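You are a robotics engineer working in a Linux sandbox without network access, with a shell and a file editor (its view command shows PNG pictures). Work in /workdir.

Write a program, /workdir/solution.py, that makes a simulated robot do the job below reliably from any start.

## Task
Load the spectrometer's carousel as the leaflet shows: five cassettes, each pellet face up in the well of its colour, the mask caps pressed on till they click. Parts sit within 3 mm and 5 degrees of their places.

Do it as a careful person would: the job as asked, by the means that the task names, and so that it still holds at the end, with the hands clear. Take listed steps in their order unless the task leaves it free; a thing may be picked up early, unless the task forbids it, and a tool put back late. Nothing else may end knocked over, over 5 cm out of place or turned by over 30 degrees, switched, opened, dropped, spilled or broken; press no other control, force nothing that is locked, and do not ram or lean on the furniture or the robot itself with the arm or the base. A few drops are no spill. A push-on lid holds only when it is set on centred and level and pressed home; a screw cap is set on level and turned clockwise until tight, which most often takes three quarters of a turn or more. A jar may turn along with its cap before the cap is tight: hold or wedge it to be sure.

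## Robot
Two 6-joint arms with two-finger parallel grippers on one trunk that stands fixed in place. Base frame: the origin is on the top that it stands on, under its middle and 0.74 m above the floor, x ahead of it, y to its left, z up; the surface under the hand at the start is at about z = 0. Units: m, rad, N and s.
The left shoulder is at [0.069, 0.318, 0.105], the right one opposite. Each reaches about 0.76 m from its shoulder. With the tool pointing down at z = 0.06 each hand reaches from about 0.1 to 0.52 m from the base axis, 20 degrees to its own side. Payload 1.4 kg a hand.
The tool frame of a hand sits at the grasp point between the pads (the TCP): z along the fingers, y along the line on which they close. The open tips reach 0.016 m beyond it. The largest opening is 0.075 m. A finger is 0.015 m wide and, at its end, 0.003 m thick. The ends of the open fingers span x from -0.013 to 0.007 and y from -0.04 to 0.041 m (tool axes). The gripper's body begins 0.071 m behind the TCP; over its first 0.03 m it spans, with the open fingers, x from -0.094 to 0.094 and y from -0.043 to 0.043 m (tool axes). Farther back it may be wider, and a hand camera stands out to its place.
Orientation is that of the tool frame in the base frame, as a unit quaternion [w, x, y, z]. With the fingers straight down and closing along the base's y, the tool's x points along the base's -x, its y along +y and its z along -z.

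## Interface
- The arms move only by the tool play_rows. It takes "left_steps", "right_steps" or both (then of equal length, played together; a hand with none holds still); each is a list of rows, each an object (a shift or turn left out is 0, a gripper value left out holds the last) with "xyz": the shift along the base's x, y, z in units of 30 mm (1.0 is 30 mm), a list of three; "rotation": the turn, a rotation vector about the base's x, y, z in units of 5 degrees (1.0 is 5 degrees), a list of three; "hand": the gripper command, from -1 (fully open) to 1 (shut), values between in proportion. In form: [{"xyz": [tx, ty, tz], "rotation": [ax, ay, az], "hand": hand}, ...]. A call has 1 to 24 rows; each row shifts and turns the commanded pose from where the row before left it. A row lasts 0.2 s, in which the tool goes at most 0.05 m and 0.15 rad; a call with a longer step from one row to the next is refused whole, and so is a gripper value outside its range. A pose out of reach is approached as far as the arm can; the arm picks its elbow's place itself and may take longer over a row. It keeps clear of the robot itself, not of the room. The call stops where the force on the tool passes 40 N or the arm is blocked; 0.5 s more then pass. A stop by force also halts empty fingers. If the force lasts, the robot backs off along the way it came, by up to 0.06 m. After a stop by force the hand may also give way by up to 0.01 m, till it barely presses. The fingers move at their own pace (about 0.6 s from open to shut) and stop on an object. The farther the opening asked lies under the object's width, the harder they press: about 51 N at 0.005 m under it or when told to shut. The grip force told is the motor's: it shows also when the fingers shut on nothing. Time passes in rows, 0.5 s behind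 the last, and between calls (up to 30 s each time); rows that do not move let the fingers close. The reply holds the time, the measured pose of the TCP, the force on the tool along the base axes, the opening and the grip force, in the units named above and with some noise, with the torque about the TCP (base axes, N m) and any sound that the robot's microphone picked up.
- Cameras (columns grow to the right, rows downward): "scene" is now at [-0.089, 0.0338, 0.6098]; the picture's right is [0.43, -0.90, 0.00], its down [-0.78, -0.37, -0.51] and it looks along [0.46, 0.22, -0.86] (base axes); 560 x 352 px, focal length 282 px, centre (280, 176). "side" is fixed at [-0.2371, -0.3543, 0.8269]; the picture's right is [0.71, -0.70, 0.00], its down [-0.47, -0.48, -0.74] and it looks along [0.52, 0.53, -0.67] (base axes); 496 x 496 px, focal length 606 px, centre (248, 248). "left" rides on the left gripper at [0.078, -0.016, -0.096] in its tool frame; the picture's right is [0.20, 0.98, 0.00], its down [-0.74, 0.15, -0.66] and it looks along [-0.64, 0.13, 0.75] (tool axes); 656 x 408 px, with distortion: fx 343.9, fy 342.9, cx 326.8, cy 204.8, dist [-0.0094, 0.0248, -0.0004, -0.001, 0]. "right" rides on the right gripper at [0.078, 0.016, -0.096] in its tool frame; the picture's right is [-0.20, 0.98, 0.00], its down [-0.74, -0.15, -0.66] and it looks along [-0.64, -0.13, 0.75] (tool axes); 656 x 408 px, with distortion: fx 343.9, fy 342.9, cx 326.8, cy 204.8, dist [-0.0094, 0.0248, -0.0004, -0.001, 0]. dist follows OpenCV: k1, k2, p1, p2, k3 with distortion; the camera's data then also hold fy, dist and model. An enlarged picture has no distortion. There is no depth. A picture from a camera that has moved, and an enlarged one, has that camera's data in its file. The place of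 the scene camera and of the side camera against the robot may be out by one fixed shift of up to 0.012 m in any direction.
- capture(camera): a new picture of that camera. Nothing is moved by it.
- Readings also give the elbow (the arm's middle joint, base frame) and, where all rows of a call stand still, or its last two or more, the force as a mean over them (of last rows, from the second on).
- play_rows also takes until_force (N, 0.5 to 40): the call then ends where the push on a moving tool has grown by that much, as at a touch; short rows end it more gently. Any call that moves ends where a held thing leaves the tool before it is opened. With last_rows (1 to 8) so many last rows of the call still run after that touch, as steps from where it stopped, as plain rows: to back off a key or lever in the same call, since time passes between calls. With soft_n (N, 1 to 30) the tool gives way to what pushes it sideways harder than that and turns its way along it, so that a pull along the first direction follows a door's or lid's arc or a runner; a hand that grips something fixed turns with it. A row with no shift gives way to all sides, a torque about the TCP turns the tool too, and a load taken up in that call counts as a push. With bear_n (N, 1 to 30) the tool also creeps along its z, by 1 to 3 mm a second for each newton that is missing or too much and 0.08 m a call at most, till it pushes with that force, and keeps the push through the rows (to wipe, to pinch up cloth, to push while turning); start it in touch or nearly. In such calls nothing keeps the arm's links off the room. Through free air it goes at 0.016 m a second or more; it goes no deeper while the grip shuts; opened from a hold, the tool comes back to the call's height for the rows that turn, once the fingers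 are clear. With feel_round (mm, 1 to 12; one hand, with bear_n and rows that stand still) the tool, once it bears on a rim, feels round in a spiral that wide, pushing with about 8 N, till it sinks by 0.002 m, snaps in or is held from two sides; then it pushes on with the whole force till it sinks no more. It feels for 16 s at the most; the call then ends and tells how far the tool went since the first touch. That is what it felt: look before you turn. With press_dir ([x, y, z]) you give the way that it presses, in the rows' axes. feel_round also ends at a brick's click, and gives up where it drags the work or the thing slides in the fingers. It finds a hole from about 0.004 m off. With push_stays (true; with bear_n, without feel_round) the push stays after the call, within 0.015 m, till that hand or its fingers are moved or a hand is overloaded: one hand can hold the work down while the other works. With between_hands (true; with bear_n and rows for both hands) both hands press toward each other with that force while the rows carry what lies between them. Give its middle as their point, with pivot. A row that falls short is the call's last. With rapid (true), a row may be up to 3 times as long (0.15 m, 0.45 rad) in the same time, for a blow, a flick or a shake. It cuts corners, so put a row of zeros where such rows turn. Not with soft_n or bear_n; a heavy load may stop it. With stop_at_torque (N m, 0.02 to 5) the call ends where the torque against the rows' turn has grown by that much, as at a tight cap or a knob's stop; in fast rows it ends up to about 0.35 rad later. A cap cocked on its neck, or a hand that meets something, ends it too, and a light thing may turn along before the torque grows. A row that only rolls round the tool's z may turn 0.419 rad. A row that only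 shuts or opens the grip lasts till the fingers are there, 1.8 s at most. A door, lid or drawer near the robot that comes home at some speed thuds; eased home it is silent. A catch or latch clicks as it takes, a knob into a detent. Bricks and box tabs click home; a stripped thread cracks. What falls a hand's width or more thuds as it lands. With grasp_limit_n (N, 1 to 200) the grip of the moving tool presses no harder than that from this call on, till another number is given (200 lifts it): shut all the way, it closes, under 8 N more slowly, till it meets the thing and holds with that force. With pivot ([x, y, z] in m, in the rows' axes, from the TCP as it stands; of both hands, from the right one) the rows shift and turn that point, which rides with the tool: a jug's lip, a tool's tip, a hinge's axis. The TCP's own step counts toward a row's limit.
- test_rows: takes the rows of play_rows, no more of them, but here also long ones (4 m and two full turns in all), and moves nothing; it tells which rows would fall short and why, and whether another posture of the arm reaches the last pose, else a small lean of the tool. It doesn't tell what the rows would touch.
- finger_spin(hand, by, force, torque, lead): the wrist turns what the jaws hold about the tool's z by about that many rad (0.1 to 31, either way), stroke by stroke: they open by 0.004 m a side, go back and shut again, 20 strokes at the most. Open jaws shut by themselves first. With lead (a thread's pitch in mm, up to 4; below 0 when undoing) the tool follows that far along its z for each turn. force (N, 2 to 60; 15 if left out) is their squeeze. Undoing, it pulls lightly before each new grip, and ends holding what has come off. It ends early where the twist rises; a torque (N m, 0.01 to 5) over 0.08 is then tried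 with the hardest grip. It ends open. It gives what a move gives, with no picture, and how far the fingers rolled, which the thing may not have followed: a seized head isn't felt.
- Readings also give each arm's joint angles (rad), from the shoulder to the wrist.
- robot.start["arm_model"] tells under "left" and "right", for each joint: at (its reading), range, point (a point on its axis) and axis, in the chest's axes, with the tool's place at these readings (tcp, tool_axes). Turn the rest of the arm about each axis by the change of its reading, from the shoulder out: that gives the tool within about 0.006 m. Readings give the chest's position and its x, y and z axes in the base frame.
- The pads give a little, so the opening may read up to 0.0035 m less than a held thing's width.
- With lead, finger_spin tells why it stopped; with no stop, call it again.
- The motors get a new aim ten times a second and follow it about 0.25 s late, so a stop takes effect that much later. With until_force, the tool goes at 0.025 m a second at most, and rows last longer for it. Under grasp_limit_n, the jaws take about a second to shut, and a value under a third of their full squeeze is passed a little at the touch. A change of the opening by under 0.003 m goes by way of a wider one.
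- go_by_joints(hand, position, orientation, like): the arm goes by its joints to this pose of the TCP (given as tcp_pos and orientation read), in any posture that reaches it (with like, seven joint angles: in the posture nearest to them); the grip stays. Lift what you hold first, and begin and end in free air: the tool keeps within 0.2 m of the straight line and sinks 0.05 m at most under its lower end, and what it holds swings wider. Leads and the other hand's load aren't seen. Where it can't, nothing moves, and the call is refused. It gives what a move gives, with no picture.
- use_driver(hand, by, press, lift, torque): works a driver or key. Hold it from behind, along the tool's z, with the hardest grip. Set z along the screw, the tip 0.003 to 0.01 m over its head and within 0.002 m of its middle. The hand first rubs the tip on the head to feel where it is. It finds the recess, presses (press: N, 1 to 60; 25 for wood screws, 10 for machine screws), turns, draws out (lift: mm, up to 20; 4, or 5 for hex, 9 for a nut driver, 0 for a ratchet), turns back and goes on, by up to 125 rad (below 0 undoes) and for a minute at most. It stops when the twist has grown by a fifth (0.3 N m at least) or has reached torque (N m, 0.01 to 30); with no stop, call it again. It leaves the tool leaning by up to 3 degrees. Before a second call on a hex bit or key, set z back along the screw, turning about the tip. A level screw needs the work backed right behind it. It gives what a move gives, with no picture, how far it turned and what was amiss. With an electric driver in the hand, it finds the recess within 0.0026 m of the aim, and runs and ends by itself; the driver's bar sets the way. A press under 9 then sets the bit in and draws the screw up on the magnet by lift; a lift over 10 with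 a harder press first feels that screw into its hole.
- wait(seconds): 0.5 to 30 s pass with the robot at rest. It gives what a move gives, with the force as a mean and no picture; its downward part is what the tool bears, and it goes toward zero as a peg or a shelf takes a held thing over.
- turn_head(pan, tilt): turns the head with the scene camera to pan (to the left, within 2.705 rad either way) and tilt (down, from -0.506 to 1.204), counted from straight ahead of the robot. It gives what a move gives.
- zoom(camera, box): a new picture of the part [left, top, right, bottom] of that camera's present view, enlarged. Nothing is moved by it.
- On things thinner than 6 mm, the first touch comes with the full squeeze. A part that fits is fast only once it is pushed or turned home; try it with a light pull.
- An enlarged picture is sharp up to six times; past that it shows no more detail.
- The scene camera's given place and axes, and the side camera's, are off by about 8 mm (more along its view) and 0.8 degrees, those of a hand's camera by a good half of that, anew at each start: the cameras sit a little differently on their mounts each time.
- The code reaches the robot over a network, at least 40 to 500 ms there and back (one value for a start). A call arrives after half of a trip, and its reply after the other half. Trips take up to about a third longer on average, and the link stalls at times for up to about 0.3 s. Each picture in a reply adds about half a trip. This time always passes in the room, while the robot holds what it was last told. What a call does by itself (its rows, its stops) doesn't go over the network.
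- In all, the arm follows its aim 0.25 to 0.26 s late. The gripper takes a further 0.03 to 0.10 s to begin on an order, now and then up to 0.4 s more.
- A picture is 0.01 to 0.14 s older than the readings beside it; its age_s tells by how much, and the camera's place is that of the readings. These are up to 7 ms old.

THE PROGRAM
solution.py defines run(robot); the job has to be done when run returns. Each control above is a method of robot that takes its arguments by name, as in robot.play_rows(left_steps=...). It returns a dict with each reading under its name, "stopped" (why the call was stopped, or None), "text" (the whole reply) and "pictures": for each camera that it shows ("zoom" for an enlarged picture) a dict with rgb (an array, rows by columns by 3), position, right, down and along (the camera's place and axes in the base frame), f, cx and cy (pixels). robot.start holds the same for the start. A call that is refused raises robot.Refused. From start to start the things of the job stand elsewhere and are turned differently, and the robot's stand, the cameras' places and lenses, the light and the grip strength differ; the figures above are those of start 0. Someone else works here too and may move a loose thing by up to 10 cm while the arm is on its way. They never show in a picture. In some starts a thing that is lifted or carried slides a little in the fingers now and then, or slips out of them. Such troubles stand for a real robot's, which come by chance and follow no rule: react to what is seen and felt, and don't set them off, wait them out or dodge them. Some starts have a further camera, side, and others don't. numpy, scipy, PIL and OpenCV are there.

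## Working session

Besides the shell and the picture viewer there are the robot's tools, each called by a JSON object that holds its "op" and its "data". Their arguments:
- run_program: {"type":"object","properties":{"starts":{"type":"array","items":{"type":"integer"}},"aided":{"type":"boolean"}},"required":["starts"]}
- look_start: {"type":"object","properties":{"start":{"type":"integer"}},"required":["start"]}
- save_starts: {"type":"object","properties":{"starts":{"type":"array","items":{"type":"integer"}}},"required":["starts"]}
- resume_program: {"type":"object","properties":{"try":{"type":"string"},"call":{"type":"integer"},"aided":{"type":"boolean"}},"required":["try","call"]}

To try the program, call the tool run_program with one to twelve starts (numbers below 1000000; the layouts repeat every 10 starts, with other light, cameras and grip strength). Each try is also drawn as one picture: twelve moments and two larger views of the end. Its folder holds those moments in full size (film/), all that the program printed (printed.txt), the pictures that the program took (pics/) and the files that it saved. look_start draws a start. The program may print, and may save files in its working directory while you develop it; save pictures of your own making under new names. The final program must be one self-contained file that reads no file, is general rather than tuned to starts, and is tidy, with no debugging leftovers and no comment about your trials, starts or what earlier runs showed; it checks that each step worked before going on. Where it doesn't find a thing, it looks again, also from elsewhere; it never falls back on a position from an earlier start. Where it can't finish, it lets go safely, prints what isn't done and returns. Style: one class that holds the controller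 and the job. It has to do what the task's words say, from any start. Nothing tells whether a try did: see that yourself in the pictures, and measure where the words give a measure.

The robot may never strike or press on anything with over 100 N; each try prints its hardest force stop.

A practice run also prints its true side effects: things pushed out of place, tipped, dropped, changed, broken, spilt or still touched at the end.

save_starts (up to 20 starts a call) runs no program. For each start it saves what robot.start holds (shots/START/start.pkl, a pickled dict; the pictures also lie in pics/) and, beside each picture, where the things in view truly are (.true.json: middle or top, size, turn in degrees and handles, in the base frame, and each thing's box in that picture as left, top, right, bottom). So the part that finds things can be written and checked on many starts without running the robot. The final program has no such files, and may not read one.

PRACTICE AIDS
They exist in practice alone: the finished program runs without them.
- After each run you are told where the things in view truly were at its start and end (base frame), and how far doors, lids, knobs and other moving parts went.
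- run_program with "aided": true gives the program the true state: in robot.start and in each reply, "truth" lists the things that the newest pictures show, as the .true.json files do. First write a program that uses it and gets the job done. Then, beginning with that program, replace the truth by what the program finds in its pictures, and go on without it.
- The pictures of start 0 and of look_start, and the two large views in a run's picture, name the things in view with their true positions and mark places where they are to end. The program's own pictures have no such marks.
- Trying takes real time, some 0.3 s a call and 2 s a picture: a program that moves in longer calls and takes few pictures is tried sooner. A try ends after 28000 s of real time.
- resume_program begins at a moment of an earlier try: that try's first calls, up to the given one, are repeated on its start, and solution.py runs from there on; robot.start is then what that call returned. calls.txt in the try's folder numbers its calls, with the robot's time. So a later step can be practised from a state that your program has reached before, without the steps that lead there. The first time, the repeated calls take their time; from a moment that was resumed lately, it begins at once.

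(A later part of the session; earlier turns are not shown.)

```bash
cd /workdir/dev; cat src/c_vision.py
```

```text
    # ---------------------------------------------------------------- pictures

    def view_of(self, camera, picture):
        """A picture without distortion, with what is needed to work out where it was taken."""
        focal = np.array([picture["f"], picture.get("fy") or picture["f"]])
        centre = np.array([picture["cx"], picture["cy"]]) - 0.5
        rgb = np.ascontiguousarray(picture["rgb"][..., :3], np.uint8)
        if np.any(picture.get("dist")):
            lens = np.array([[focal[0], 0, centre[0]], [0, focal[1], centre[1]], [0, 0, 1]])
            maps = cv2.initUndistortRectifyMap(lens, np.array(picture["dist"], float), None, lens,
                                               rgb.shape[1::-1], cv2.CV_32FC1)
            rgb = cv2.remap(rgb, *maps, cv2.INTER_CUBIC, borderMode=cv2.BORDER_REPLICATE)
        view = Record(camera=camera, rgb=rgb, focal=focal, centre=centre, levels={}, focus=None,
                      size=np.array(rgb.shape[1::-1]), covered=np.zeros(rgb.shape[:2], np.uint8),
                      given=(np.array(picture["position"]), self.axes_of(picture)))
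        if camera in SIDE:
            view.joints = self.joints(camera)
        self.place_view(view)
        if camera in SIDE:
            self.cover_fingers(view, self.reading[camera + "_opening"])
        view.screens = self.screens(view)
        self.find_table(view)
        return view

    def preview(self, arm, joints):
        """The view that a hand's camera would have at a posture, without a picture."""
        picture = self.robot.start["pictures"][arm]
        view = Record(camera=arm, joints=joints, focal=np.full(2, picture["f"]), size=np.array(picture["rgb"].shape[1::-1]),
                      centre=np.array([picture["cx"], picture["cy"]]), covered=np.zeros(picture["rgb"].shape[:2], np.uint8))
        self.place_view(view)
        return view

    @staticmethod
    def axes_of(picture):
        return Rotation.from_matrix(np.array([picture[k] for k in ("right", "down", "along")]).T).as_matrix()

    def cover_fingers(self, view, opening):
        """Marks the pixels that the hand itself takes up."""
        place, axes = self.pose(view.camera, view.joints)
        palm = np.array([(x, y, z) for x in (-0.08, 0.008) for y in (-0.05, 0.05) for z in (-0.07, -0.075)])
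        for points in (*finger_points(opening), palm):
            pixels = self.project(view, place + points @ axes.T)[0]
            cv2.fillConvexPoly(view.covered, cv2.convexHull(np.int32(pixels)), 1)
        slack = np.sqrt(self.spread[BLOCK[view.camera], BLOCK[view.camera]][MOUNT_SHIFT, MOUNT_SHIFT].trace())
        view.covered = cv2.dilate(view.covered, np.ones((2 * int(2 + 1500 * slack) + 1,) * 2, np.uint8))

    def find_table(self, view):
        """Works out each pixel's tone against the table's: redness, yellowness and brightness."""
        tone = np.log(cv2.GaussianBlur(view.rgb, (0, 0), 1) + np.float32(8)) @ np.float32([[1, 0, 0], [-1, 1, 1], [0, -1, 0]])
        points, earlier = GROUND[self.bare][::5], self.table_tones[view.camera]
        samples = self.sample(view, tone, points[~self.shadowed(view, points, view.screens)])
        if len(samples) > 40 or not earlier:
            earlier.append(np.median(samples if len(samples) else tone.reshape(-1, 3), 0))
        usual = sorted(earlier, key=lambda tone: tone[1])[len(earlier) // 2]
        samples = samples[(abs(samples - usual) < (0.05, 0.06, 0.6)).all(-1)]
        view.tone = tone - (np.median(samples, 0) if len(samples) > 40 else usual)
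        view.table = (abs(view.tone - (0, 0.01, -0.15)) < (0.04, 0.06, 0.5)).all(-1) & (view.covered == 0)
        view.table &= view.rgb[..., 2] < 250

    def sample(self, view, image, points):
        """An image's values at those points that the picture shows."""
        pixels, depth = self.project(view, points)
        at = np.int32(pixels[(depth > 0.03) & self.open_at(view, pixels)] + 0.5)
        return image[at[:, 1], at[:, 0]]

    @staticmethod
    def project(view, points):
        """Pixels and depths of points."""
        local = (points - view.eye) @ view.axes
        depth = local[..., 2]
        return view.centre + view.focal * local[..., :2] / np.maximum(depth, 0.01)[..., None], depth

    @staticmethod
    def open_at(view, pixels, margin=2):
        """Whether pixels lie in the picture and off the hand."""
        inside = ((pixels > margin) & (pixels < view.size - 1 - margin)).all(-1)
        at = np.int32(np.clip(pixels, 0, view.size - 1))
        return inside & (view.covered[at[..., 1], at[..., 0]] == 0)

    @staticmethod
    def level(view, step):
        """The picture shrunk by a factor, with its edges as complex numbers of the doubled angle."""
        if step not in view.levels:
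            lab = cv2.cvtColor(view.rgb.astype(np.float32) / 255, cv2.COLOR_RGB2Lab)
            lab = np.ascontiguousarray(cv2.GaussianBlur(lab, (0, 0), 0.7 * step)[::step, ::step])
            across, down = (cv2.Scharr(lab, -1, *order) / 32 for order in ((1, 0), (0, 1)))
            doubled = ((across + 1j * down) ** 2).sum(2)
            power = abs(doubled)
            faint = max(0.5, 2.5 * np.sqrt(np.median(power)))
            thin = cv2.Canny(np.int16(across * 100), np.int16(down * 100), 50 * faint, 50 * faint,
                             L2gradient=True) > 0
            field = thin * doubled / (power + faint ** 2)
            real, imag = (3 * cv2.GaussianBlur(np.float32(part), (0, 0), 1.1) for part in (field.real, field.imag))
            field = (real + 1j * imag) / np.maximum(1, np.hypot(real, imag))
            view.levels[step] = Record(lab=lab, field=field, faint=faint)
        return view.levels[step]

    def outline(self, view, kind, foot, axis):
        """Points on a thing's edges, their pixels, their normals there, and which face the camera."""
        form = KINDS[kind]
        below = ((view.eye - foot) * axis).sum(-1, keepdims=True) < form.height / 2
        r, z, chamfer = form.edges[:, np.int32(below[..., 0])]
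        foot, axis = (foot + below * form.height * axis)[..., None, :], np.where(below, -axis, axis)[..., None, :]
        above = ((view.eye - foot) * axis).sum(-1)
        toward = view.eye - foot - above[..., None] * axis
        reach, ahead = norm(toward), unit(toward)
        aside = np.cross(axis, ahead)
        angle = form.angle + form.flank * np.arccos(np.minimum(1, form.radius / (reach + 1e-9)))
        cos, sin = np.cos(angle)[..., None], np.sin(angle)[..., None]
        before = reach * cos[..., 0] - r
        cut = chamfer * (before > above - z)
        points = foot + (r - cut)[..., None] * (cos * ahead + sin * aside) + (z - cut)[..., None] * axis
        tangents = np.where(form.flank[:, None] != 0, axis, cos * aside - sin * ahead)
        pixels, depth = self.project(view, points)
        along = self.project(view, points + 1e-4 * tangents)[0] - pixels
        normals = np.exp(1j * np.arctan2(along[..., 0], -along[..., 1]))
        facing = np.where(form.side != 0, form.side * before > 0, (above - z > 0.12 * reach) | form.rim & (before > 0))
        facing = np.where(form.flank != 0, reach > 1.3 * form.radius, facing)
        return points, pixels, normals, facing & (depth > 0.03) & self.open_at(view, pixels)

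    @staticmethod
    def shadowed(view, points, screens):
        """Which points are hidden from the camera by upright cylinders (x, y, radius, foot, top)."""
        if not len(screens):
            return np.zeros(len(points), bool)
        x, y, radius, foot, top = np.asarray(screens).T[:, :, None]
        ray = view.eye - points
        rise = np.maximum(ray[:, 2], 1e-6)
        first = np.maximum(0, (foot - points[:, 2]) / rise)
        last = np.minimum(1, (top - points[:, 2]) / rise)
        dx, dy = points[:, 0] - x, points[:, 1] - y
        nearest = np.clip(-(dx * ray[:, 0] + dy * ray[:, 1]) / (norm(ray[:, :2]) ** 2 + 1e-12), first, last)
        return ((first < last) & (np.hypot(dx + nearest * ray[:, 0], dy + nearest * ray[:, 1]) < radius)).any(0)

    def agreement(self, view, kind, feet, axes, step, use=True):
        """How well the picture's edges follow the outline at each of many poses, from -1 to 1."""
        field = self.level(view, step).field
        _, pixels, normals, shown = self.outline(view, kind, feet, axes)
        shown = shown & use
        at = np.int32(np.clip(pixels / step + 0.5, 0, np.array(field.shape[::-1]) - 1))
        match = (field[at[..., 1], at[..., 0]] * normals.conj() ** 2).real
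        return (match * shown).sum(-1) / np.maximum(shown.sum(-1), 0.6 * np.mean(use) * shown.shape[-1])

    def step_for(self, view, kind, foot):
        """The shrinking factor at which a thing's radius takes some 10 to 20 pixels."""
        size = view.focal[0] * KINDS[kind].radius / np.maximum(self.project(view, foot)[1], 0.03)
        return 2 ** np.int32(np.clip(np.log2(size / 10), 0, 3))

    def fit(self, view, kind, foot, axis=UP, screens=(), lean=0.03):
        """Moves a thing's outline onto the picture's edges, from coarse to fine.

        Returns its pose, the share of the visible outline that lies on an edge, how many points more
        do so than not, the share that is visible and the covariance of the middle of its top.
        """
        form = KINDS[kind]
        top = foot + form.height * axis
        ray, far, lean = unit(top - view.eye), norm(top - view.eye), lean if abs(axis[2]) > 0.5 else 0.25
        prior = np.diag([0, 0, 0] + [lean ** -2] * 3) + np.pad(np.eye(3) / (0.03 * far) ** 2, (0, 3))
        offsets, change = np.arange(-3.5, 3.6, 0.5), np.zeros(6)
        steps = [step for step in (8, 4, 2, 1) if step <= self.step_for(view, kind, foot)]
        for step in sorted(2 * steps + [1], reverse=True):
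            level = self.level(view, step)
            now_top, now_axis = top + change[:3], spin(change[3:]) @ axis
            points, pixels, normals, shown = self.outline(view, kind, now_top - form.height * now_axis, now_axis)
            shown &= ~self.shadowed(view, points, screens)
            if shown.sum() < 12:
                return None
            points, pixels, normals = points[shown], pixels[shown], normals[shown]
            line = (pixels[:, 0] + 1j * pixels[:, 1])[:, None] / step + normals[:, None] * offsets
            profile, left, right = (
                cv2.remap(level.lab, np.float32(at.real), np.float32(at.imag), cv2.INTER_LINEAR,
                          borderMode=cv2.BORDER_REPLICATE)
                for at in (line, line + 1j * normals[:, None], line - 1j * normals[:, None]))
            slope = norm(profile[:, 2:] - profile[:, :-2])
            skew = norm(left - right)[:, 1:-1] / 2
            peak = (slope[:, 1:-1] >= slope[:, 2:]) & (slope[:, 1:-1] > slope[:, :-2])
            peak &= (slope > np.maximum(0.7 * level.faint, 2 * skew))[:, 1:-1]
            best = (peak * slope[:, 1:-1] ** 0.5 * np.exp(-offsets[2:-2] ** 2 / 3)).argmax(1)
            before, at, after = (slope[np.arange(len(best)), best + k] for k in range(3))
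            miss = offsets[2:-2][best] + 0.25 * (before - after) / np.minimum(before - 2 * at + after, -1e-6)
            miss = np.where(peak.any(1), miss, 9.0)
            normal = np.stack([normals.real, normals.imag], 1)
            depth = (points - view.eye) @ view.axes[:, 2]
            pull = np.c_[normal * view.focal, -(normal * (pixels - view.centre)).sum(1)] @ view.axes.T
            pull = pull / depth[:, None] / step
            rows, move = np.c_[pull, np.cross(points - now_top, pull)], np.zeros(6)
            for scale in (1.5, 0.8, 0.5):
                trust = peak.any(1) * at / (at + level.faint) / (1 + ((miss - rows @ move) / scale) ** 2)
                information = rows.T @ (trust[:, None] * rows) + prior
                move = np.linalg.solve(information, rows.T @ (trust * miss) - prior @ change)
            change += move
        top, axis = top + change[:3], spin(change[3:]) @ axis
        slack = 0.5 + 0.00025 * view.focal[0] / far
        pixel = far / view.focal[0]
        spread = (np.linalg.inv(information)[:3, :3] + np.eye(3) * (0.00015 ** 2 + (0.5 * pixel) ** 2)
                  + np.outer(ray, ray) * (far * (0.003 + 0.25 * pixel / form.radius)) ** 2)
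        hits = abs(miss - rows @ move) < slack
        return Record(kind=kind, top=top, axis=axis, foot=top - form.height * axis, spread=spread,
                      quality=hits.mean(), evidence=hits.sum() - (~hits).sum(), shown=shown.mean())

    def refit(self, view, fit, screens=(), fallen=True):
        """Fits a thing again as it would rest. One that may have fallen is also tried end for end, and rolled."""
        axis, middle, half = resting(fit.axis), (fit.foot + fit.top) / 2, KINDS[fit.kind].height / 2
        rolls, ways = np.unique(np.outer((-0.004, 0, 0.004), np.cross(axis, UP)), axis=0), (axis, -axis)[:1 + fallen]
        if fallen and fit.kind == "pellet":
            ways = [ways[int(self.face_votes(view, middle, axis, screens) < 0)]]
        fits = (self.fit(view, fit.kind, middle + roll - half * way, way, screens) for roll in rolls for way in ways)
        return max(filter(None, fits), key=lambda fit: fit.evidence + 2 * fit.axis[2], default=None)

    def search(self, view, kind, axes, anchor, normal=UP, within=None, screens=(), most=10):
        """Fits for the likeliest places of a thing that rests with its axis in one of some ways.

        It is sought on a plane through an anchor: all over the picture, or else within some pixels of that point.
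        """
        form, found, tall = KINDS[kind], [], 2 * half_height(KINDS[kind], axes[0][2]) * UP
        use, steps = True, (1, 2, 4, 8)
        if within:
            steps = (max(1, self.step_for(view, kind, anchor) // (1 if axes[0][2] else 2)),)
            use = ~self.shadowed(view, self.outline(view, kind, self.foot_over(kind, anchor, axes[0]), axes[0])[0], screens)
        for step in steps:
            pixels = np.dstack(np.meshgrid(*(np.arange(0, size, 1.5 * step) for size in view.size)))
            rays = np.dstack([(pixels - view.centre) / view.focal, np.ones(pixels.shape[:2])]) @ view.axes.T
            depth = (view.eye - anchor - tall) @ normal / np.maximum(-rays @ normal, 1e-6)
            ground = view.eye + rays * depth[..., None] - tall
            tried = (depth > 0.04) & (depth < view.focal[0] * form.radius / 6)
            if within:
                tried &= norm(pixels - self.project(view, anchor + tall)[0]) < within + 2 * step
                tried &= norm(ground - anchor) < 0.1
            else:
                tried &= (self.step_for(view, kind, ground) == step) & self.in_reach(ground)
                tried &= (unit(rays)[..., 2] < -0.3) & (view.focus is None or norm(ground - view.focus) < 0.15)
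                tried &= self.stands_out(view, kind, step)[np.int32(pixels[..., 1]), np.int32(pixels[..., 0])]
            scores = np.zeros((len(axes), *depth.shape), np.float32)
            for score, axis in zip(scores, axes if tried.any() else ()):
                batches = np.array_split(self.foot_over(kind, ground[tried], axis), 1 + tried.sum() // 500)
                score[tried] = np.concatenate([self.agreement(view, kind, batch, axis, step, use) for batch in batches])
            score = scores.max(0)
            peaks = (score > 0.22) & (score == cv2.dilate(score, np.ones((5, 5), np.uint8)))
            found += zip(score[peaks], ground[peaks], np.array(axes)[scores.argmax(0)[peaks]])
        found.sort(key=lambda entry: -entry[0])
        fits = (self.fit(view, kind, self.foot_over(kind, at, axis), axis, screens) for _, at, axis in found[:most])
        return [fit for fit in fits if fit]

    @staticmethod
    def in_reach(points):
        return np.minimum(*(norm(points[..., :2] - foot[:2]) for foot in FOOT.values())) < 0.86

    def stands_out(self, view, kind, step):
        """Pixels that could be the middle of such a thing: not table, but with table or edges near."""
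        def share(mask, size):
            return cv2.blur(np.float32(mask), (size * step + 1,) * 2)

        likely = (share(view.table, 12) < 0.6) & (view.covered == 0)
        if kind == "well":
            return likely & (share(self.tinted(view.tone, "body"), 10) > 0.6) & (share(view.table, 200) > 0.03)
        if kind != "pellet":
            likely &= share(self.tinted(view.tone, kind), 24) > 0.25
        return likely & (share(view.table, 64) > 0.12)

    @staticmethod
    def tinted(tones, kind):
        red, yellow = tones[..., 0], tones[..., 1]
        if kind == "support":
            return (yellow < -0.45) & (red < -0.25)
        if kind == "cap":
            return (yellow > 0.1) & (red > -0.15) & (red < 0.35) & (red < yellow)
        return (abs(red + 0.08) < 0.17) & (abs(yellow + 0.19) < 0.2)

    @staticmethod
    def circle(centre, radius, axis=UP):
        first = unit(np.cross(axis, (0.6, 0.8, 0.01)))
        angles = np.radians(np.arange(0, 360, 10))[:, None]
        return centre + radius * (np.cos(angles) * first + np.sin(angles) * np.cross(axis, first))

    def spare_colours(self, place):
        """The colours of which no pellet is known to be anywhere but at a place."""
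        taken = [thing.colour for thing in self.loose("pellet") + [part for part in self.things if part.well]
                 if norm(self.foot(thing) - place) > 0.025]
        return [colour for colour in TONES if colour not in taken]

    def face_votes(self, view, middle, axis, screens):
        """How many more points of a picture speak for a pellet's face lying along an axis than against it."""
        nearer = np.sign((view.eye - middle) @ axis)
        points = self.circle(middle + 0.003 * nearer * axis, 0.011, axis)
        tones = self.sample(view, view.tone, points[~self.shadowed(view, points, screens)])
        wanted = np.reshape([TONES[colour] for colour in self.spare_colours(middle)], (-1, 1, 3))
        metal = (abs(tones - (-0.07, -0.2, -0.28)) < (0.12, 0.08, 0.43)).all(-1)
        return nearer * (2 * ((norm((tones - wanted) / (0.4, 0.33, 0.75)) < 1).any(0) & ~metal) - 1).sum()

    def colour_of(self, view, fit, screens=(), expected=None):
        """The colour of a fitted thing, or None where it doesn't look like its kind.

        A thing that is expected is judged more leniently. A pellet that hides its face is taken for a missing one.
        """
        form = KINDS[fit.kind]
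        radii = (form.face, 0.0125)[:1 + (fit.kind == "pellet")]
        points = np.vstack([self.circle(fit.top, radius, fit.axis) for radius in radii])
        if fit.axis[2] < 0.5:
            toward = unit(view.eye - fit.top)
            points = self.circle((fit.top + fit.foot + form.height * toward) / 2, form.height / 3, toward)
        face = self.sample(view, view.tone, points[~self.shadowed(view, points, screens)])
        if len(face) < 6:
            return None
        if fit.kind not in ("well", "pellet"):
            return "plain" if self.tinted(face, fit.kind).mean() > 0.4 else None
        if fit.axis[2] < 0.5:
            colour = expected or next(iter(self.spare_colours(fit.foot)), None)
            return colour if self.tinted(face, "support").mean() < 0.6 else None
        strict = expected is None
        scale = (0.33, 0.27, 0.5) if strict else (0.45, 0.38, 0.9)
        misses = {name: norm((face - tone) / scale) for name, tone in TONES.items()}
        name = min(TONES, key=lambda name: np.median(misses[name]))
        if name == "white" and np.percentile(face[:, 2], 70) < (0.0 if strict else -0.3):
            return None
        if strict and fit.kind == "pellet" and np.median(abs(face[:, 2] - np.median(face[:, 2]))) > 0.09:
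            return None
        return name if np.mean(misses[name] < 1) > (0.7 if fit.kind == "pellet" else 0.35) else None

    def table_around(self, view, fit):
        """The share of table among what shows round a thing's foot."""
        x, y, radius, low, top = self.cylinder(fit, (fit.foot, fit.axis))
        ring = self.circle(np.array([x, y, low]), radius + 0.007)
        ring = ring[~self.shadowed(view, ring, [(x, y, radius + 0.002, low, top)])]
        return (self.sample(view, view.table, ring).sum() + 0.5) / (len(ring) + 1)
```

```bash
cd /workdir/dev; cat src/d_map.py
```

```text
    # ---------------------------------------------------------------- the map and its filter

    def foot(self, thing):
        return np.r_[self.state[thing.slot], thing.height]

    def top(self, thing):
        return self.foot(thing) + KINDS[thing.kind].height * thing.axis

    def ground(self, thing):
        """The point under a thing's middle on what it rests on."""
        x, y, _, low, _ = self.cylinder(thing)
        return np.array([x, y, low])

    @staticmethod
    def foot_over(kind, ground, axis):
        """Where a thing's foot is when it rests over a point with its axis so."""
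        form = KINDS[kind]
        return ground + half_height(form, axis[2]) * UP - form.height / 2 * axis

    def set_down(self, thing, foot, spread, axis=UP):
        """Enters a thing in the map at a place that is known within a spread."""
        if thing.slot is None:
            thing.slot = slice(len(self.state), len(self.state) + 2)
            self.state, self.spread = np.pad(self.state, (0, 2)), np.pad(self.spread, (0, 2))
        self.state[thing.slot], thing.height, thing.axis, thing.perched = foot[:2], foot[2], axis, False
        self.spread[thing.slot], self.spread[:, thing.slot] = 0, 0
        self.spread[thing.slot, thing.slot] = np.eye(2) * spread ** 2
        self.forget(thing)
        self.things.append(thing)

    def new_thing(self, fit, colour, foot, spread, axis):
        thing = Record(slot=None, kind=fit.kind, colour=colour, well=None, score=1, fit=fit, stack=[],
                       failures=0, jammed=False, fallen=fit.kind in self.tumbled)
        self.set_down(thing, foot, spread, axis)
        return thing

    def forget(self, thing):
        if thing in self.things:
            self.things.remove(thing)

    def loose(self, kind):
        return [thing for thing in self.things if thing.kind == kind and thing.well is None]

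    def sensitivity(self, view, point, slot):
        """How a point's seeming place moves with the filter's state; with no slot it rides with the tool."""
        arm = point - view.eye
        rows = np.zeros((3, len(self.state)))
        block = rows[:, BLOCK[view.camera]]
        block[:] = np.cross(arm, view.turns).T - view.shifts.T
        if slot is None:
            block[:, :MOUNT_SHIFT.start] = block[:, MOUNT_TURN.stop:] = 0
        else:
            rows[:2, slot] = np.eye(2)
        return rows

    def correct(self, view, expected, seen, spread, slot=None, trial=False):
        """Takes in where a point was seen, unless that is too far off; tells how far, in deviations."""
        rows = self.sensitivity(view, expected, slot)
        cross = self.spread @ rows.T
        weights = np.linalg.inv(1.005 * rows @ cross + spread)
        surprise = np.sqrt((seen - expected) @ weights @ (seen - expected))
        if surprise < GATE and not trial:
            self.state += cross @ weights @ (seen - expected)
            self.spread -= cross @ weights @ cross.T
            self.spread = (self.spread + self.spread.T) / 2
            self.place_view(view)
        return surprise

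    def begin_view(self, view):
        """Renews the errors that change from pose to pose and works out what each does to the camera."""
        block = BLOCK[view.camera]
        drift = np.arange(72)[block][DRIFT if view.camera in SIDE else TILT]
        fresh = ARM_SPREAD[DRIFT] if view.camera in SIDE else SCENE_SPREAD[TILT]
        kept = 0.0
        if view.camera in SIDE and self.last_view[view.camera]:
            kept = 0.95 * np.exp(-norm(view.joints - self.last_view[view.camera].joints) / 0.5)
        self.state[drift] *= kept
        self.spread[drift] *= kept
        self.spread[:, drift] *= kept
        self.spread[drift, drift] += (1 - kept ** 2) * fresh ** 2
        self.last_view[view.camera] = view
        self.place_view(view)
        nudged = [self.camera_pose(view, self.state[block] + nudge) for nudge in 1e-6 * np.eye(block.stop - block.start)]
        view.shifts = np.array([eye - view.eye for eye, _ in nudged]) / 1e-6
        view.turns = Rotation.from_matrix([axes @ view.axes.T for _, axes in nudged]).as_rotvec() / 1e-6

    def cylinder(self, thing, pose=None):
        """An upright cylinder (x, y, radius, foot, top) round a thing, where the map has it or at a pose."""
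        form, (foot, axis) = KINDS[thing.kind], pose or (self.foot(thing), thing.axis)
        middle, half = foot + form.height / 2 * axis, half_height(form, axis[2])
        return (*middle[:2], np.hypot(form.radius, form.height / 2 * norm(axis[:2])), middle[2] - half, middle[2] + half)

    def fixtures(self):
        """Cylinders round the robot's pole, the columns and plates of its arms, and the carousel."""
        found = [(0, 0, 0.052, 0, 0.045), (0, 0, 0.044, 0.04, 0.075)]
        found += [(0.01 - 0.3 * z, 0, 0.027, z - 0.015, z + 0.015) for z in np.arange(0.06, 0.55, 0.03)]
        for arm in SIDE:
            x, y, _ = self.base(arm)
            found.append((x, y, 0.045, 0, 0.135))
            found += [(x + dx, y + dy, 0.014, 0, 0.006) for dx in (-0.024, 0, 0.024) for dy in np.linspace(-0.088, 0.088, 10)]
        wells = self.loose("well")
        if len(wells) == 5:
            centre = self.carousel()
            found += [(*centre[:2], DISC_RADIUS, 0, 0.022), (*centre[:2], 0.02, 0, 0.032)]
            red = unit(next(self.foot(well) for well in wells if well.colour == "red") - centre)
            for corner in turn(2, np.pi / 4 + np.arange(4) * np.pi / 2) @ red:
                found += [(*(centre + far * corner)[:2], (0.136 - far) * 0.72, 0, 0.012) for far in (0.1, 0.116, 0.127)]
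        return found

    def obstacles(self, spared=()):
        return self.fixtures() + [self.cylinder(thing) for thing in self.things if thing not in spared]

    def around(self, part, spared=()):
        """The obstacles near a part, without those that it stands in or on."""
        foot, form = self.ground(part), KINDS[part.kind]
        return [(x, y, radius, low, top) for x, y, radius, low, top in self.obstacles([part, *spared])
                if np.hypot(x - foot[0], y - foot[1]) > 0.012 or top > foot[2] + form.hold + 0.004]

    def carousel(self):
        return np.mean([self.foot(well) for well in self.loose("well")], 0)

    def arm_cylinders(self, arm):
        centres, radii = self.body(arm, self.joints(arm))
        return [(x, y, radius, z - radius, z + radius) for (x, y, z), radius in zip(centres, radii) if radius > 0.015] + \
               [(x, y, 0.03, z - 0.02, z + 0.02) for x, y, z in centres[radii == 0][::6]]

    def screens(self, view):
        """Cylinders that may hide things from a camera, apart from the things themselves."""
        found = [cylinder for cylinder in self.fixtures() if cylinder[4] > 0.015]
        for arm in SIDE:
            if arm != view.camera:
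                found += self.arm_cylinders(arm)
            if self.held[arm]:
                pose = self.held_pose(arm, view.joints if arm == view.camera else None)
                found.append(np.add(self.cylinder(self.held[arm].part, pose), (0, 0, 0.002, -0.001, 0.001)))
        return found

    def held_pose(self, arm, joints=None):
        place, axes = self.pose(arm, joints)
        return place + axes @ self.held[arm].foot, axes @ self.held[arm].axis

    def match(self, view, thing):
        """Looks for a thing where it is expected. Returns its fit, if any, and how much of it should show."""
        form, foot, top = KINDS[thing.kind], self.foot(thing), self.top(thing)
        depth = self.project(view, top)[1]
        if not 0.04 < depth < view.focal[0] * form.radius / 6.5:
            return None, 0
        points, _, _, shown = self.outline(view, thing.kind, foot, thing.axis)
        screens = view.screens + [self.cylinder(other) for other in self.things if other is not thing]
        if shown.mean() < 0.25 or (share := np.mean(shown & ~self.shadowed(view, points, screens))) < 0.25:
            return None, 0
        rows = self.sensitivity(view, top, thing.slot)
        spread = rows @ self.spread @ rows.T + np.eye(3) * 0.0005 ** 2
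        unsure = 3 * np.sqrt(np.linalg.eigvalsh(view.axes[:, :2].T @ spread @ view.axes[:, :2])[1])
        within = unsure * view.focal[0] / depth
        vague = within > 2.5 * self.step_for(view, thing.kind, foot)
        if vague and share < 0.45:
            return None, 0
        fits = [self.fit(view, thing.kind, foot, thing.axis, screens)]
        if vague:
            normal = unit(np.linalg.solve(spread, view.eye - top))
            axes = np.unique(turn(2, np.radians([-12, -6, 0, 6, 12])) @ thing.axis, axis=0)
            fits += self.search(view, thing.kind, axes, self.ground(thing), normal, within, screens, most=3)
        fits = [fit for fit in fits if fit and fit.quality > (0.42 if share > 0.6 and thing.axis[2] > 0.5 else 0.55)
                and self.colour_of(view, fit, screens, thing.colour) == thing.colour]
        for fit in fits:
            fit.screens, top = screens, foot + form.height * resting(fit.axis)
            fit.surprise = self.correct(view, top, fit.top, fit.spread, thing.slot, trial=True)
        fits = [fit for fit in fits if fit.surprise < GATE]
        plain = unsure < form.radius and view.focal[0] * form.radius / depth > 10 and unit(view.eye - top)[2] > 0.45
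        return min(fits, key=lambda fit: fit.surprise ** 2 - 20 * fit.quality, default=None), share * plain

    def trace(self, view, thing):
        """Matches a thing at its place or, failing that, as if it had been nudged."""
        fit, share = self.match(view, thing)
        if not fit and share > 0.5 and not thing.well:
            self.spread[thing.slot, thing.slot] += np.eye(2) * NUDGE ** 2
            fit, _ = self.match(view, thing)
            if not fit or fit.quality < 0.65:
                self.spread[thing.slot, thing.slot] -= np.eye(2) * NUDGE ** 2
                return None, share
        return fit, share

    def observe(self, view, discover=()):
        """Corrects the map with a picture, drops what has gone and enters new things of the given kinds."""
        self.begin_view(view)
        view.seen, missed = [], []
        tracked = [thing for thing in self.things if not thing.perched and (not thing.well or thing is thing.well.stack[-1])]
        for thing in sorted(tracked, key=lambda thing: (thing.colour == "plain", norm(self.foot(thing) - view.eye))):
            self.spread[thing.slot, thing.slot] += np.eye(2) * (ROLLING * norm(thing.axis[:2])) ** 2
            fit, share = self.trace(view, thing)
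            if fit:
                thing.score, thing.fit, thing.axis = min(thing.score + 1, 4), fit, resting(fit.axis)
                self.correct(view, self.top(thing), fit.top, fit.spread, thing.slot)
                view.seen.append(thing)
            elif share > 0.5 and not thing.stack:
                missed.append((thing, share))
        for thing, share in missed:
            face = self.circle(self.top(thing), KINDS[thing.kind].face, thing.axis)
            if not thing.well:
                thing.score -= 4 if self.sample(view, view.table, face).sum() > 27 and thing.kind != "well" else share > 0.85
            elif thing.kind == "pellet" and self.tinted(self.sample(view, view.tone, face), "support").sum() > 30:
                thing.score = 0
            if thing.score <= 0 and view.seen:
                self.lose(thing)
        for kind in discover:
            self.discover(view, kind)
        self.map_table(view, bool(discover) and view.focus is None)

    def unseat(self, part):
        if part.well:
            part.well.stack.remove(part)
            part.well = None
            self.tumbled.add(part.kind)

    def lose(self, thing):
        self.unseat(thing)
        self.forget(thing)
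        self.suspect(self.foot(thing))

    def suspect(self, place, radius=0.12):
        """Has the table round a place searched again before the job goes on."""
        self.doubt += np.exp(-(norm((GROUND - place)[..., :2]) / radius) ** 2)
        self.search_until = max(self.search_until, self.searches + 3)

    def on_carousel(self, point):
        return len(self.loose("well")) == 5 and norm((point - self.carousel())[:2]) < DISC_RADIUS

    def strays(self, view, kind):
        """The places where patches of a part's size and colour, which nothing known accounts for, would lie."""
        form = KINDS[kind]
        mask = np.uint8(~view.table & (view.covered == 0) & (kind == "pellet" or self.tinted(view.tone, kind)))
        known = [self.cylinder(thing) for thing in self.things if thing.kind == kind]
        for x, y, radius, low, top in known if kind in ("support", "cap") else self.obstacles() + view.screens:
            pixels, depth = self.project(view, np.vstack([self.circle(np.array([x, y, z]), radius) for z in (low, top)]))
            if depth.min() > 0.02:
                cv2.fillConvexPoly(mask, cv2.convexHull(np.int32(pixels)), 0)
        *_, boxes, middles = cv2.connectedComponentsWithStats(cv2.morphologyEx(mask, cv2.MORPH_OPEN, np.ones((5, 5))))
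        for area, pixel in zip(boxes[1:, 4], middles[1:]):
            ray = view.axes @ np.r_[(pixel - view.centre) / view.focal, 1]
            depth = (view.eye[2] - form.radius) / max(-ray[2], 1e-6)
            ground = view.eye + depth * ray - form.radius * UP
            share = area * (depth / view.focal[0]) ** 2 / (form.radius * (2 * form.height + form.radius))
            if 0.25 < share < 2.2 and self.inland[self.cell(ground)] < -0.02:
                yield ground, 0.01 * view.focal[0] / depth

    def sightings(self, view, kind, ground):
        """What a picture shows of a kind at the height of some ground; a part that has fallen may lie any way up."""
        fits = self.search(view, kind, [UP], ground)
        if kind in self.fallen_kinds():
            for place, within in self.strays(view, kind):
                if view.camera in SIDE:
                    fits += self.search(view, kind, LYING, place, within=within, most=3)
                else:
                    self.suspect(place, 0.03)
            if view.camera in SIDE:
                fits += self.search(view, kind, [-UP], ground)
        fits = (self.refit(view, fit, fallen=kind in self.tumbled) for fit in fits
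                if fit.quality >= 0.5 and fit.shown >= 0.35 + 0.25 * abs(fit.axis[2]))
        return sorted(filter(None, fits), key=lambda fit: -fit.quality)

    def credible(self, view, fit):
        """Whether a fit is good enough for a new thing; the odder its pose, the more is asked of it."""
        spare = fit.quality - (0.63 if fit.kind == "pellet" else 0.54)
        held = [self.cylinder(hold.part, self.held_pose(arm)) for arm, hold in self.held.items() if hold]
        if self.shadowed(view, fit.top[None], held).any():
            return False
        if fit.axis[2] < 0.5 and (spare < 0.08 or self.inland[self.cell((fit.foot + fit.top) / 2)] > -0.02):
            return False
        return spare > 0 and (fit.kind == "well" or abs(fit.axis[2]) < 0.5 or self.table_around(view, fit) > 0.25)

    def discover(self, view, kind):
        form, ground = KINDS[kind], (kind == "well") * KINDS["well"].seat * UP
        for fit in self.sightings(view, kind, ground):
            colour, axis = self.colour_of(view, fit), resting(fit.axis)
            if not colour or not self.credible(view, fit):
                continue
            level = self.foot_over(kind, ground, axis)[2] + form.height * axis[2]
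            top = view.eye + (fit.top - view.eye) * (view.eye[2] - level) / (view.eye - fit.top)[2]
            middle = top - form.height / 2 * axis
            rivals = [thing for thing in self.things if thing.kind == kind and thing.colour == colour != "plain"
                      or norm((self.ground(thing) - middle)[:2]) < 0.8 * (form.radius + KINDS[thing.kind].radius)]
            if any(thing.well or thing.stack or thing.score > 1 or thing.fit.quality > fit.quality - 0.05
                   for thing in rivals):
                continue
            thing, fit.screens = self.new_thing(fit, colour, top - form.height * axis, 0.1, axis), ()
            if self.correct(view, self.top(thing), fit.top, fit.spread, thing.slot) >= GATE:
                rivals = [thing]
            view.seen.append(thing)
            for rival in rivals:
                self.forget(rival)

    def perch(self, kind, middles, axes, cylinders):
        """For each of many poses, the height at which a part's middle is when it has come down on some cylinders."""
        form, (x, y, radius, _, top) = KINDS[kind], np.float32(cylinders).T
        rim, along = self.circle(0, form.radius, axes[:, None])[:, ::4], form.height / 2 * axes[:, None]
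        shell = np.hstack([share * rim + end * along for share, end in ((1, -1), (1, 0), (1, 1), (0.5, -1), (0.5, 1))])
        east, north = np.float32(np.moveaxis(middles[:, None, :2] + shell[..., :2], -1, 0)[..., None])
        return ((top * ((east - x) ** 2 + (north - y) ** 2 < radius ** 2)).max(-1) - shell[..., 2]).max(-1)

    def tinted_in(self, views, kind, points, screens):
        """Which points have a kind's colour in most of the pictures that show them."""
        votes = np.zeros(len(points))
        for view in views:
            shown = self.open_at(view, self.project(view, points)[0]) & ~self.shadowed(view, points, screens)
            tint = cv2.blur(np.float32((kind == "pellet" or self.tinted(view.tone, kind)) & ~view.table), (9, 9))
            votes[shown] += np.where(self.sample(view, tint, points[shown]) > 0.4, 1, -1)
        return votes > 0

    def open_seats(self, kind):
        return [self.foot(well)[:2] for well in self.loose("well") if len(well.stack) == ORDER.index(kind)]

    def rummage(self, views, kind):
        """The middles and axes, the best first, with which a part on or against the carousel fits several pictures.

        Random poses are laid on what is known to be there; the best of them are varied, less and less.
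        """
        form, centre, random = KINDS[kind], self.carousel(), np.random.default_rng(self.searches)
        solid = [(*where, top) for *where, top in self.obstacles() if norm(where[:2] - centre[:2]) < 0.18 and top < 0.09]
        seats = self.open_seats(kind)
        twins = [(self.foot(thing) + self.top(thing)) / 2 for thing in self.things if thing.kind == kind]
        hollow = [(*where, min(top, form.seat) if any(norm(where[:2] - seat) < 0.01 for seat in seats) else top)
                  for *where, top in solid]

        def apart(middles):
            return norm(middles[:, None] - np.reshape(twins, (-1, 3))).min(1, initial=1) > max(0.9 * form.height, form.radius)

        def merit(middles, axes, blur):
            middles[:, 2] = middles[:, 2].clip(self.perch(kind, middles, axes, hollow) - 0.008,
                                               self.perch(kind, middles, axes, solid) + 0.002)
            steps = [min(8, blur * self.step_for(view, kind, centre + 0.03 * UP)) for view in views]
            return apart(middles) * sum(self.agreement(view, kind, middles - form.height / 2 * axes, axes, step)
                                        for view, step in zip(views, steps))

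        middles = centre + random.uniform(-1, 1, (200000, 3)) * (HEAP_RADIUS, HEAP_RADIUS, 0.05) + 0.03 * UP
        middles = middles[(norm((middles - centre)[:, :2]) < HEAP_RADIUS) & apart(middles)]
        middles = np.resize(middles[self.tinted_in(views, kind, middles, solid)], (20000, 3))
        axes = unit(random.normal(size=middles.shape) * random.choice([(1, 1, 1), (1, 1, 0.1), (1, 1, 8)], len(middles)))
        for blur, kept, stray in ((2, 500, 0.003), (2, 400, 0.002), (1, 250, 0.002), (1, 200, 0.0013),
                                  (1, 100, 0.001), (1, 50, 0.0005), (1, 6, 0.0)):
            order = np.argsort(-np.concatenate([merit(middles[k:k + 500], axes[k:k + 500], blur)
                                                for k in range(0, len(axes), 500)]))
            niches = np.rint(np.c_[middles / 0.012, axes * 2.5 * (stray > 0.001)][order])
            best = order[np.sort(np.unique(niches, axis=0, return_index=True)[1])[:kept]]
            brood = np.tile(best, 4000 // kept if stray else 1)
            changes = random.normal(size=(2, len(brood), 3)) * stray * (np.arange(len(brood)) >= len(best))[:, None]
            middles, axes = middles[brood] + changes[0], unit(axes[brood] + changes[1] / form.radius)
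            axes[len(best)::7] *= -1
        return zip(middles, axes)

    def discover_perched(self, views, kind):
        """Enters a part that lies anyhow on or against the carousel, if the pictures agree on it."""
        form, screens, found = KINDS[kind], [self.cylinder(thing) for thing in self.things], []
        seated = [(np.r_[seat, form.seat + form.height / 2], way) for seat in self.open_seats(kind) for way in (UP, -UP)]
        for middle, axis in [*seated, *self.rummage(views, kind)]:
            if kind == "pellet" and sum(self.face_votes(view, middle, axis, view.screens + screens) for view in views) < 0:
                axis = -axis
            foot, colour = middle - form.height / 2 * axis, self.spare_colours(middle)[0] if kind == "pellet" else "plain"
            fits = [(self.fit(view, kind, foot, axis, view.screens + screens), view) for view in views]
            fits = [fit for fit, view in fits if fit and norm((fit.foot + fit.top) / 2 - middle) < 0.006
                    and self.colour_of(view, fit, view.screens + screens, colour) == colour]
            evidence = sum(fit.shown * (fit.quality - 0.45) for fit in fits)
            if evidence > 0.3 and len(fits) > 1:
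                found.append(Record(fit=fits[0], colour=colour, foot=foot, axis=axis, cost=-evidence))
        if best := cheapest(found):
            self.new_thing(best.fit, best.colour, best.foot, 0.002, best.axis).perched = True

    def map_table(self, view, searched):
        """Notes where the picture shows bare table, and lowers the doubt wherever it was searched."""
        pixels, depth = self.project(view, GROUND)
        cells = np.nonzero((depth > 0.05) & (depth < view.focal[0] / 450) & self.open_at(view, pixels, 8))
        table = cv2.morphologyEx(np.uint8(view.table), cv2.MORPH_OPEN, np.ones((9, 9), np.uint8))
        bare = self.sample(view, table, GROUND[cells]) > 0
        hidden = self.shadowed(view, GROUND[cells], view.screens + [self.cylinder(thing) for thing in self.things])
        self.votes[cells] = np.clip(self.votes[cells] + np.where(bare, 1, -0.6 * ~hidden), -2, 3)
        self.bare[cells] = self.votes[cells] > 0
        if searched:
            self.doubt[cells] *= np.where(bare, 0.02, np.where(hidden, 0.9, 0.2))
        unknown = cv2.morphologyEx(np.uint8(~self.bare & ~self.taken() & ~self.near_base()), cv2.MORPH_OPEN,
                                   cv2.getStructuringElement(cv2.MORPH_ELLIPSE, (9, 9)))
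        self.table = np.zeros_like(unknown)
        cv2.fillConvexPoly(self.table, cv2.convexHull(cv2.findNonZero(np.uint8(self.bare))), 1)
        self.inland, self.off_table = depth_in(unknown), depth_in(unknown > self.table)

    def taken(self):
        """The cells that known things stand on."""
        mask = np.zeros(self.bare.shape, np.uint8)
        for x, y, radius, foot, _ in self.obstacles():
            if foot < 0.03:
                cv2.circle(mask, [int(at) for at in self.cell(np.array([x, y]))[::-1]], int(radius / CELL), 1, -1)
        return mask > 0

    def near_base(self):
        return np.minimum(*(self.polar(arm, GROUND)[1] for arm in SIDE)) < 0.23

    @staticmethod
    def cell(points):
        at = np.clip(np.rint((points[..., :2] - GROUND[0, 0, :2]) / CELL), 0, np.array(GROUND.shape[:2]) - 1)
        return tuple(np.moveaxis(at.astype(int), -1, 0))

    def find_fingertips(self, views):
        """Ties the hand's camera to its fingertips, which stay dark in every picture."""
        view, dark = views[-1], np.max([view.tone[..., 2] for view in views], 0) < -0.75
        place, axes = self.pose(view.camera, view.joints)
        for side in (-1, 1):
            tip = place + axes @ (FINGERTIP * (1, side, 1))
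            pixel, depth = self.project(view, tip)
            left, top = np.int32(pixel) - 40
            count, labels, boxes, _ = cv2.connectedComponentsWithStats(np.uint8(dark[top:top + 90, left:left + 80]))
            fingers = [k for k in range(1, count) if boxes[k, 1] > 0 and boxes[k, 1] + boxes[k, 3] == 90]
            if fingers:
                rows, columns = np.nonzero(labels == max(fingers, key=lambda k: boxes[k, 4]))
                end = rows < rows.min() + 4
                found = np.array([left + columns[end].mean(), top + rows[end].mean() - 1.5])
                ray = view.axes @ np.r_[(found - view.centre) / view.focal, 1]
                self.correct(view, tip, view.eye + depth * ray, np.eye(3) * 0.0004 ** 2 + np.outer(ray, ray))

    def picture(self, camera, box=None):
        reply = self.robot.zoom(camera=camera, box=box) if box else self.robot.capture(camera=camera)
        return self.view_of(camera, reply["pictures"]["zoom" if box else camera])

    def look(self, camera, discover=(), box=None, focus=None):
        """Takes a picture into the map; with a focus, new things are sought only round that point."""
        view = self.picture(camera, box)
        view.focus = focus
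        self.observe(view, discover)
        return view
```

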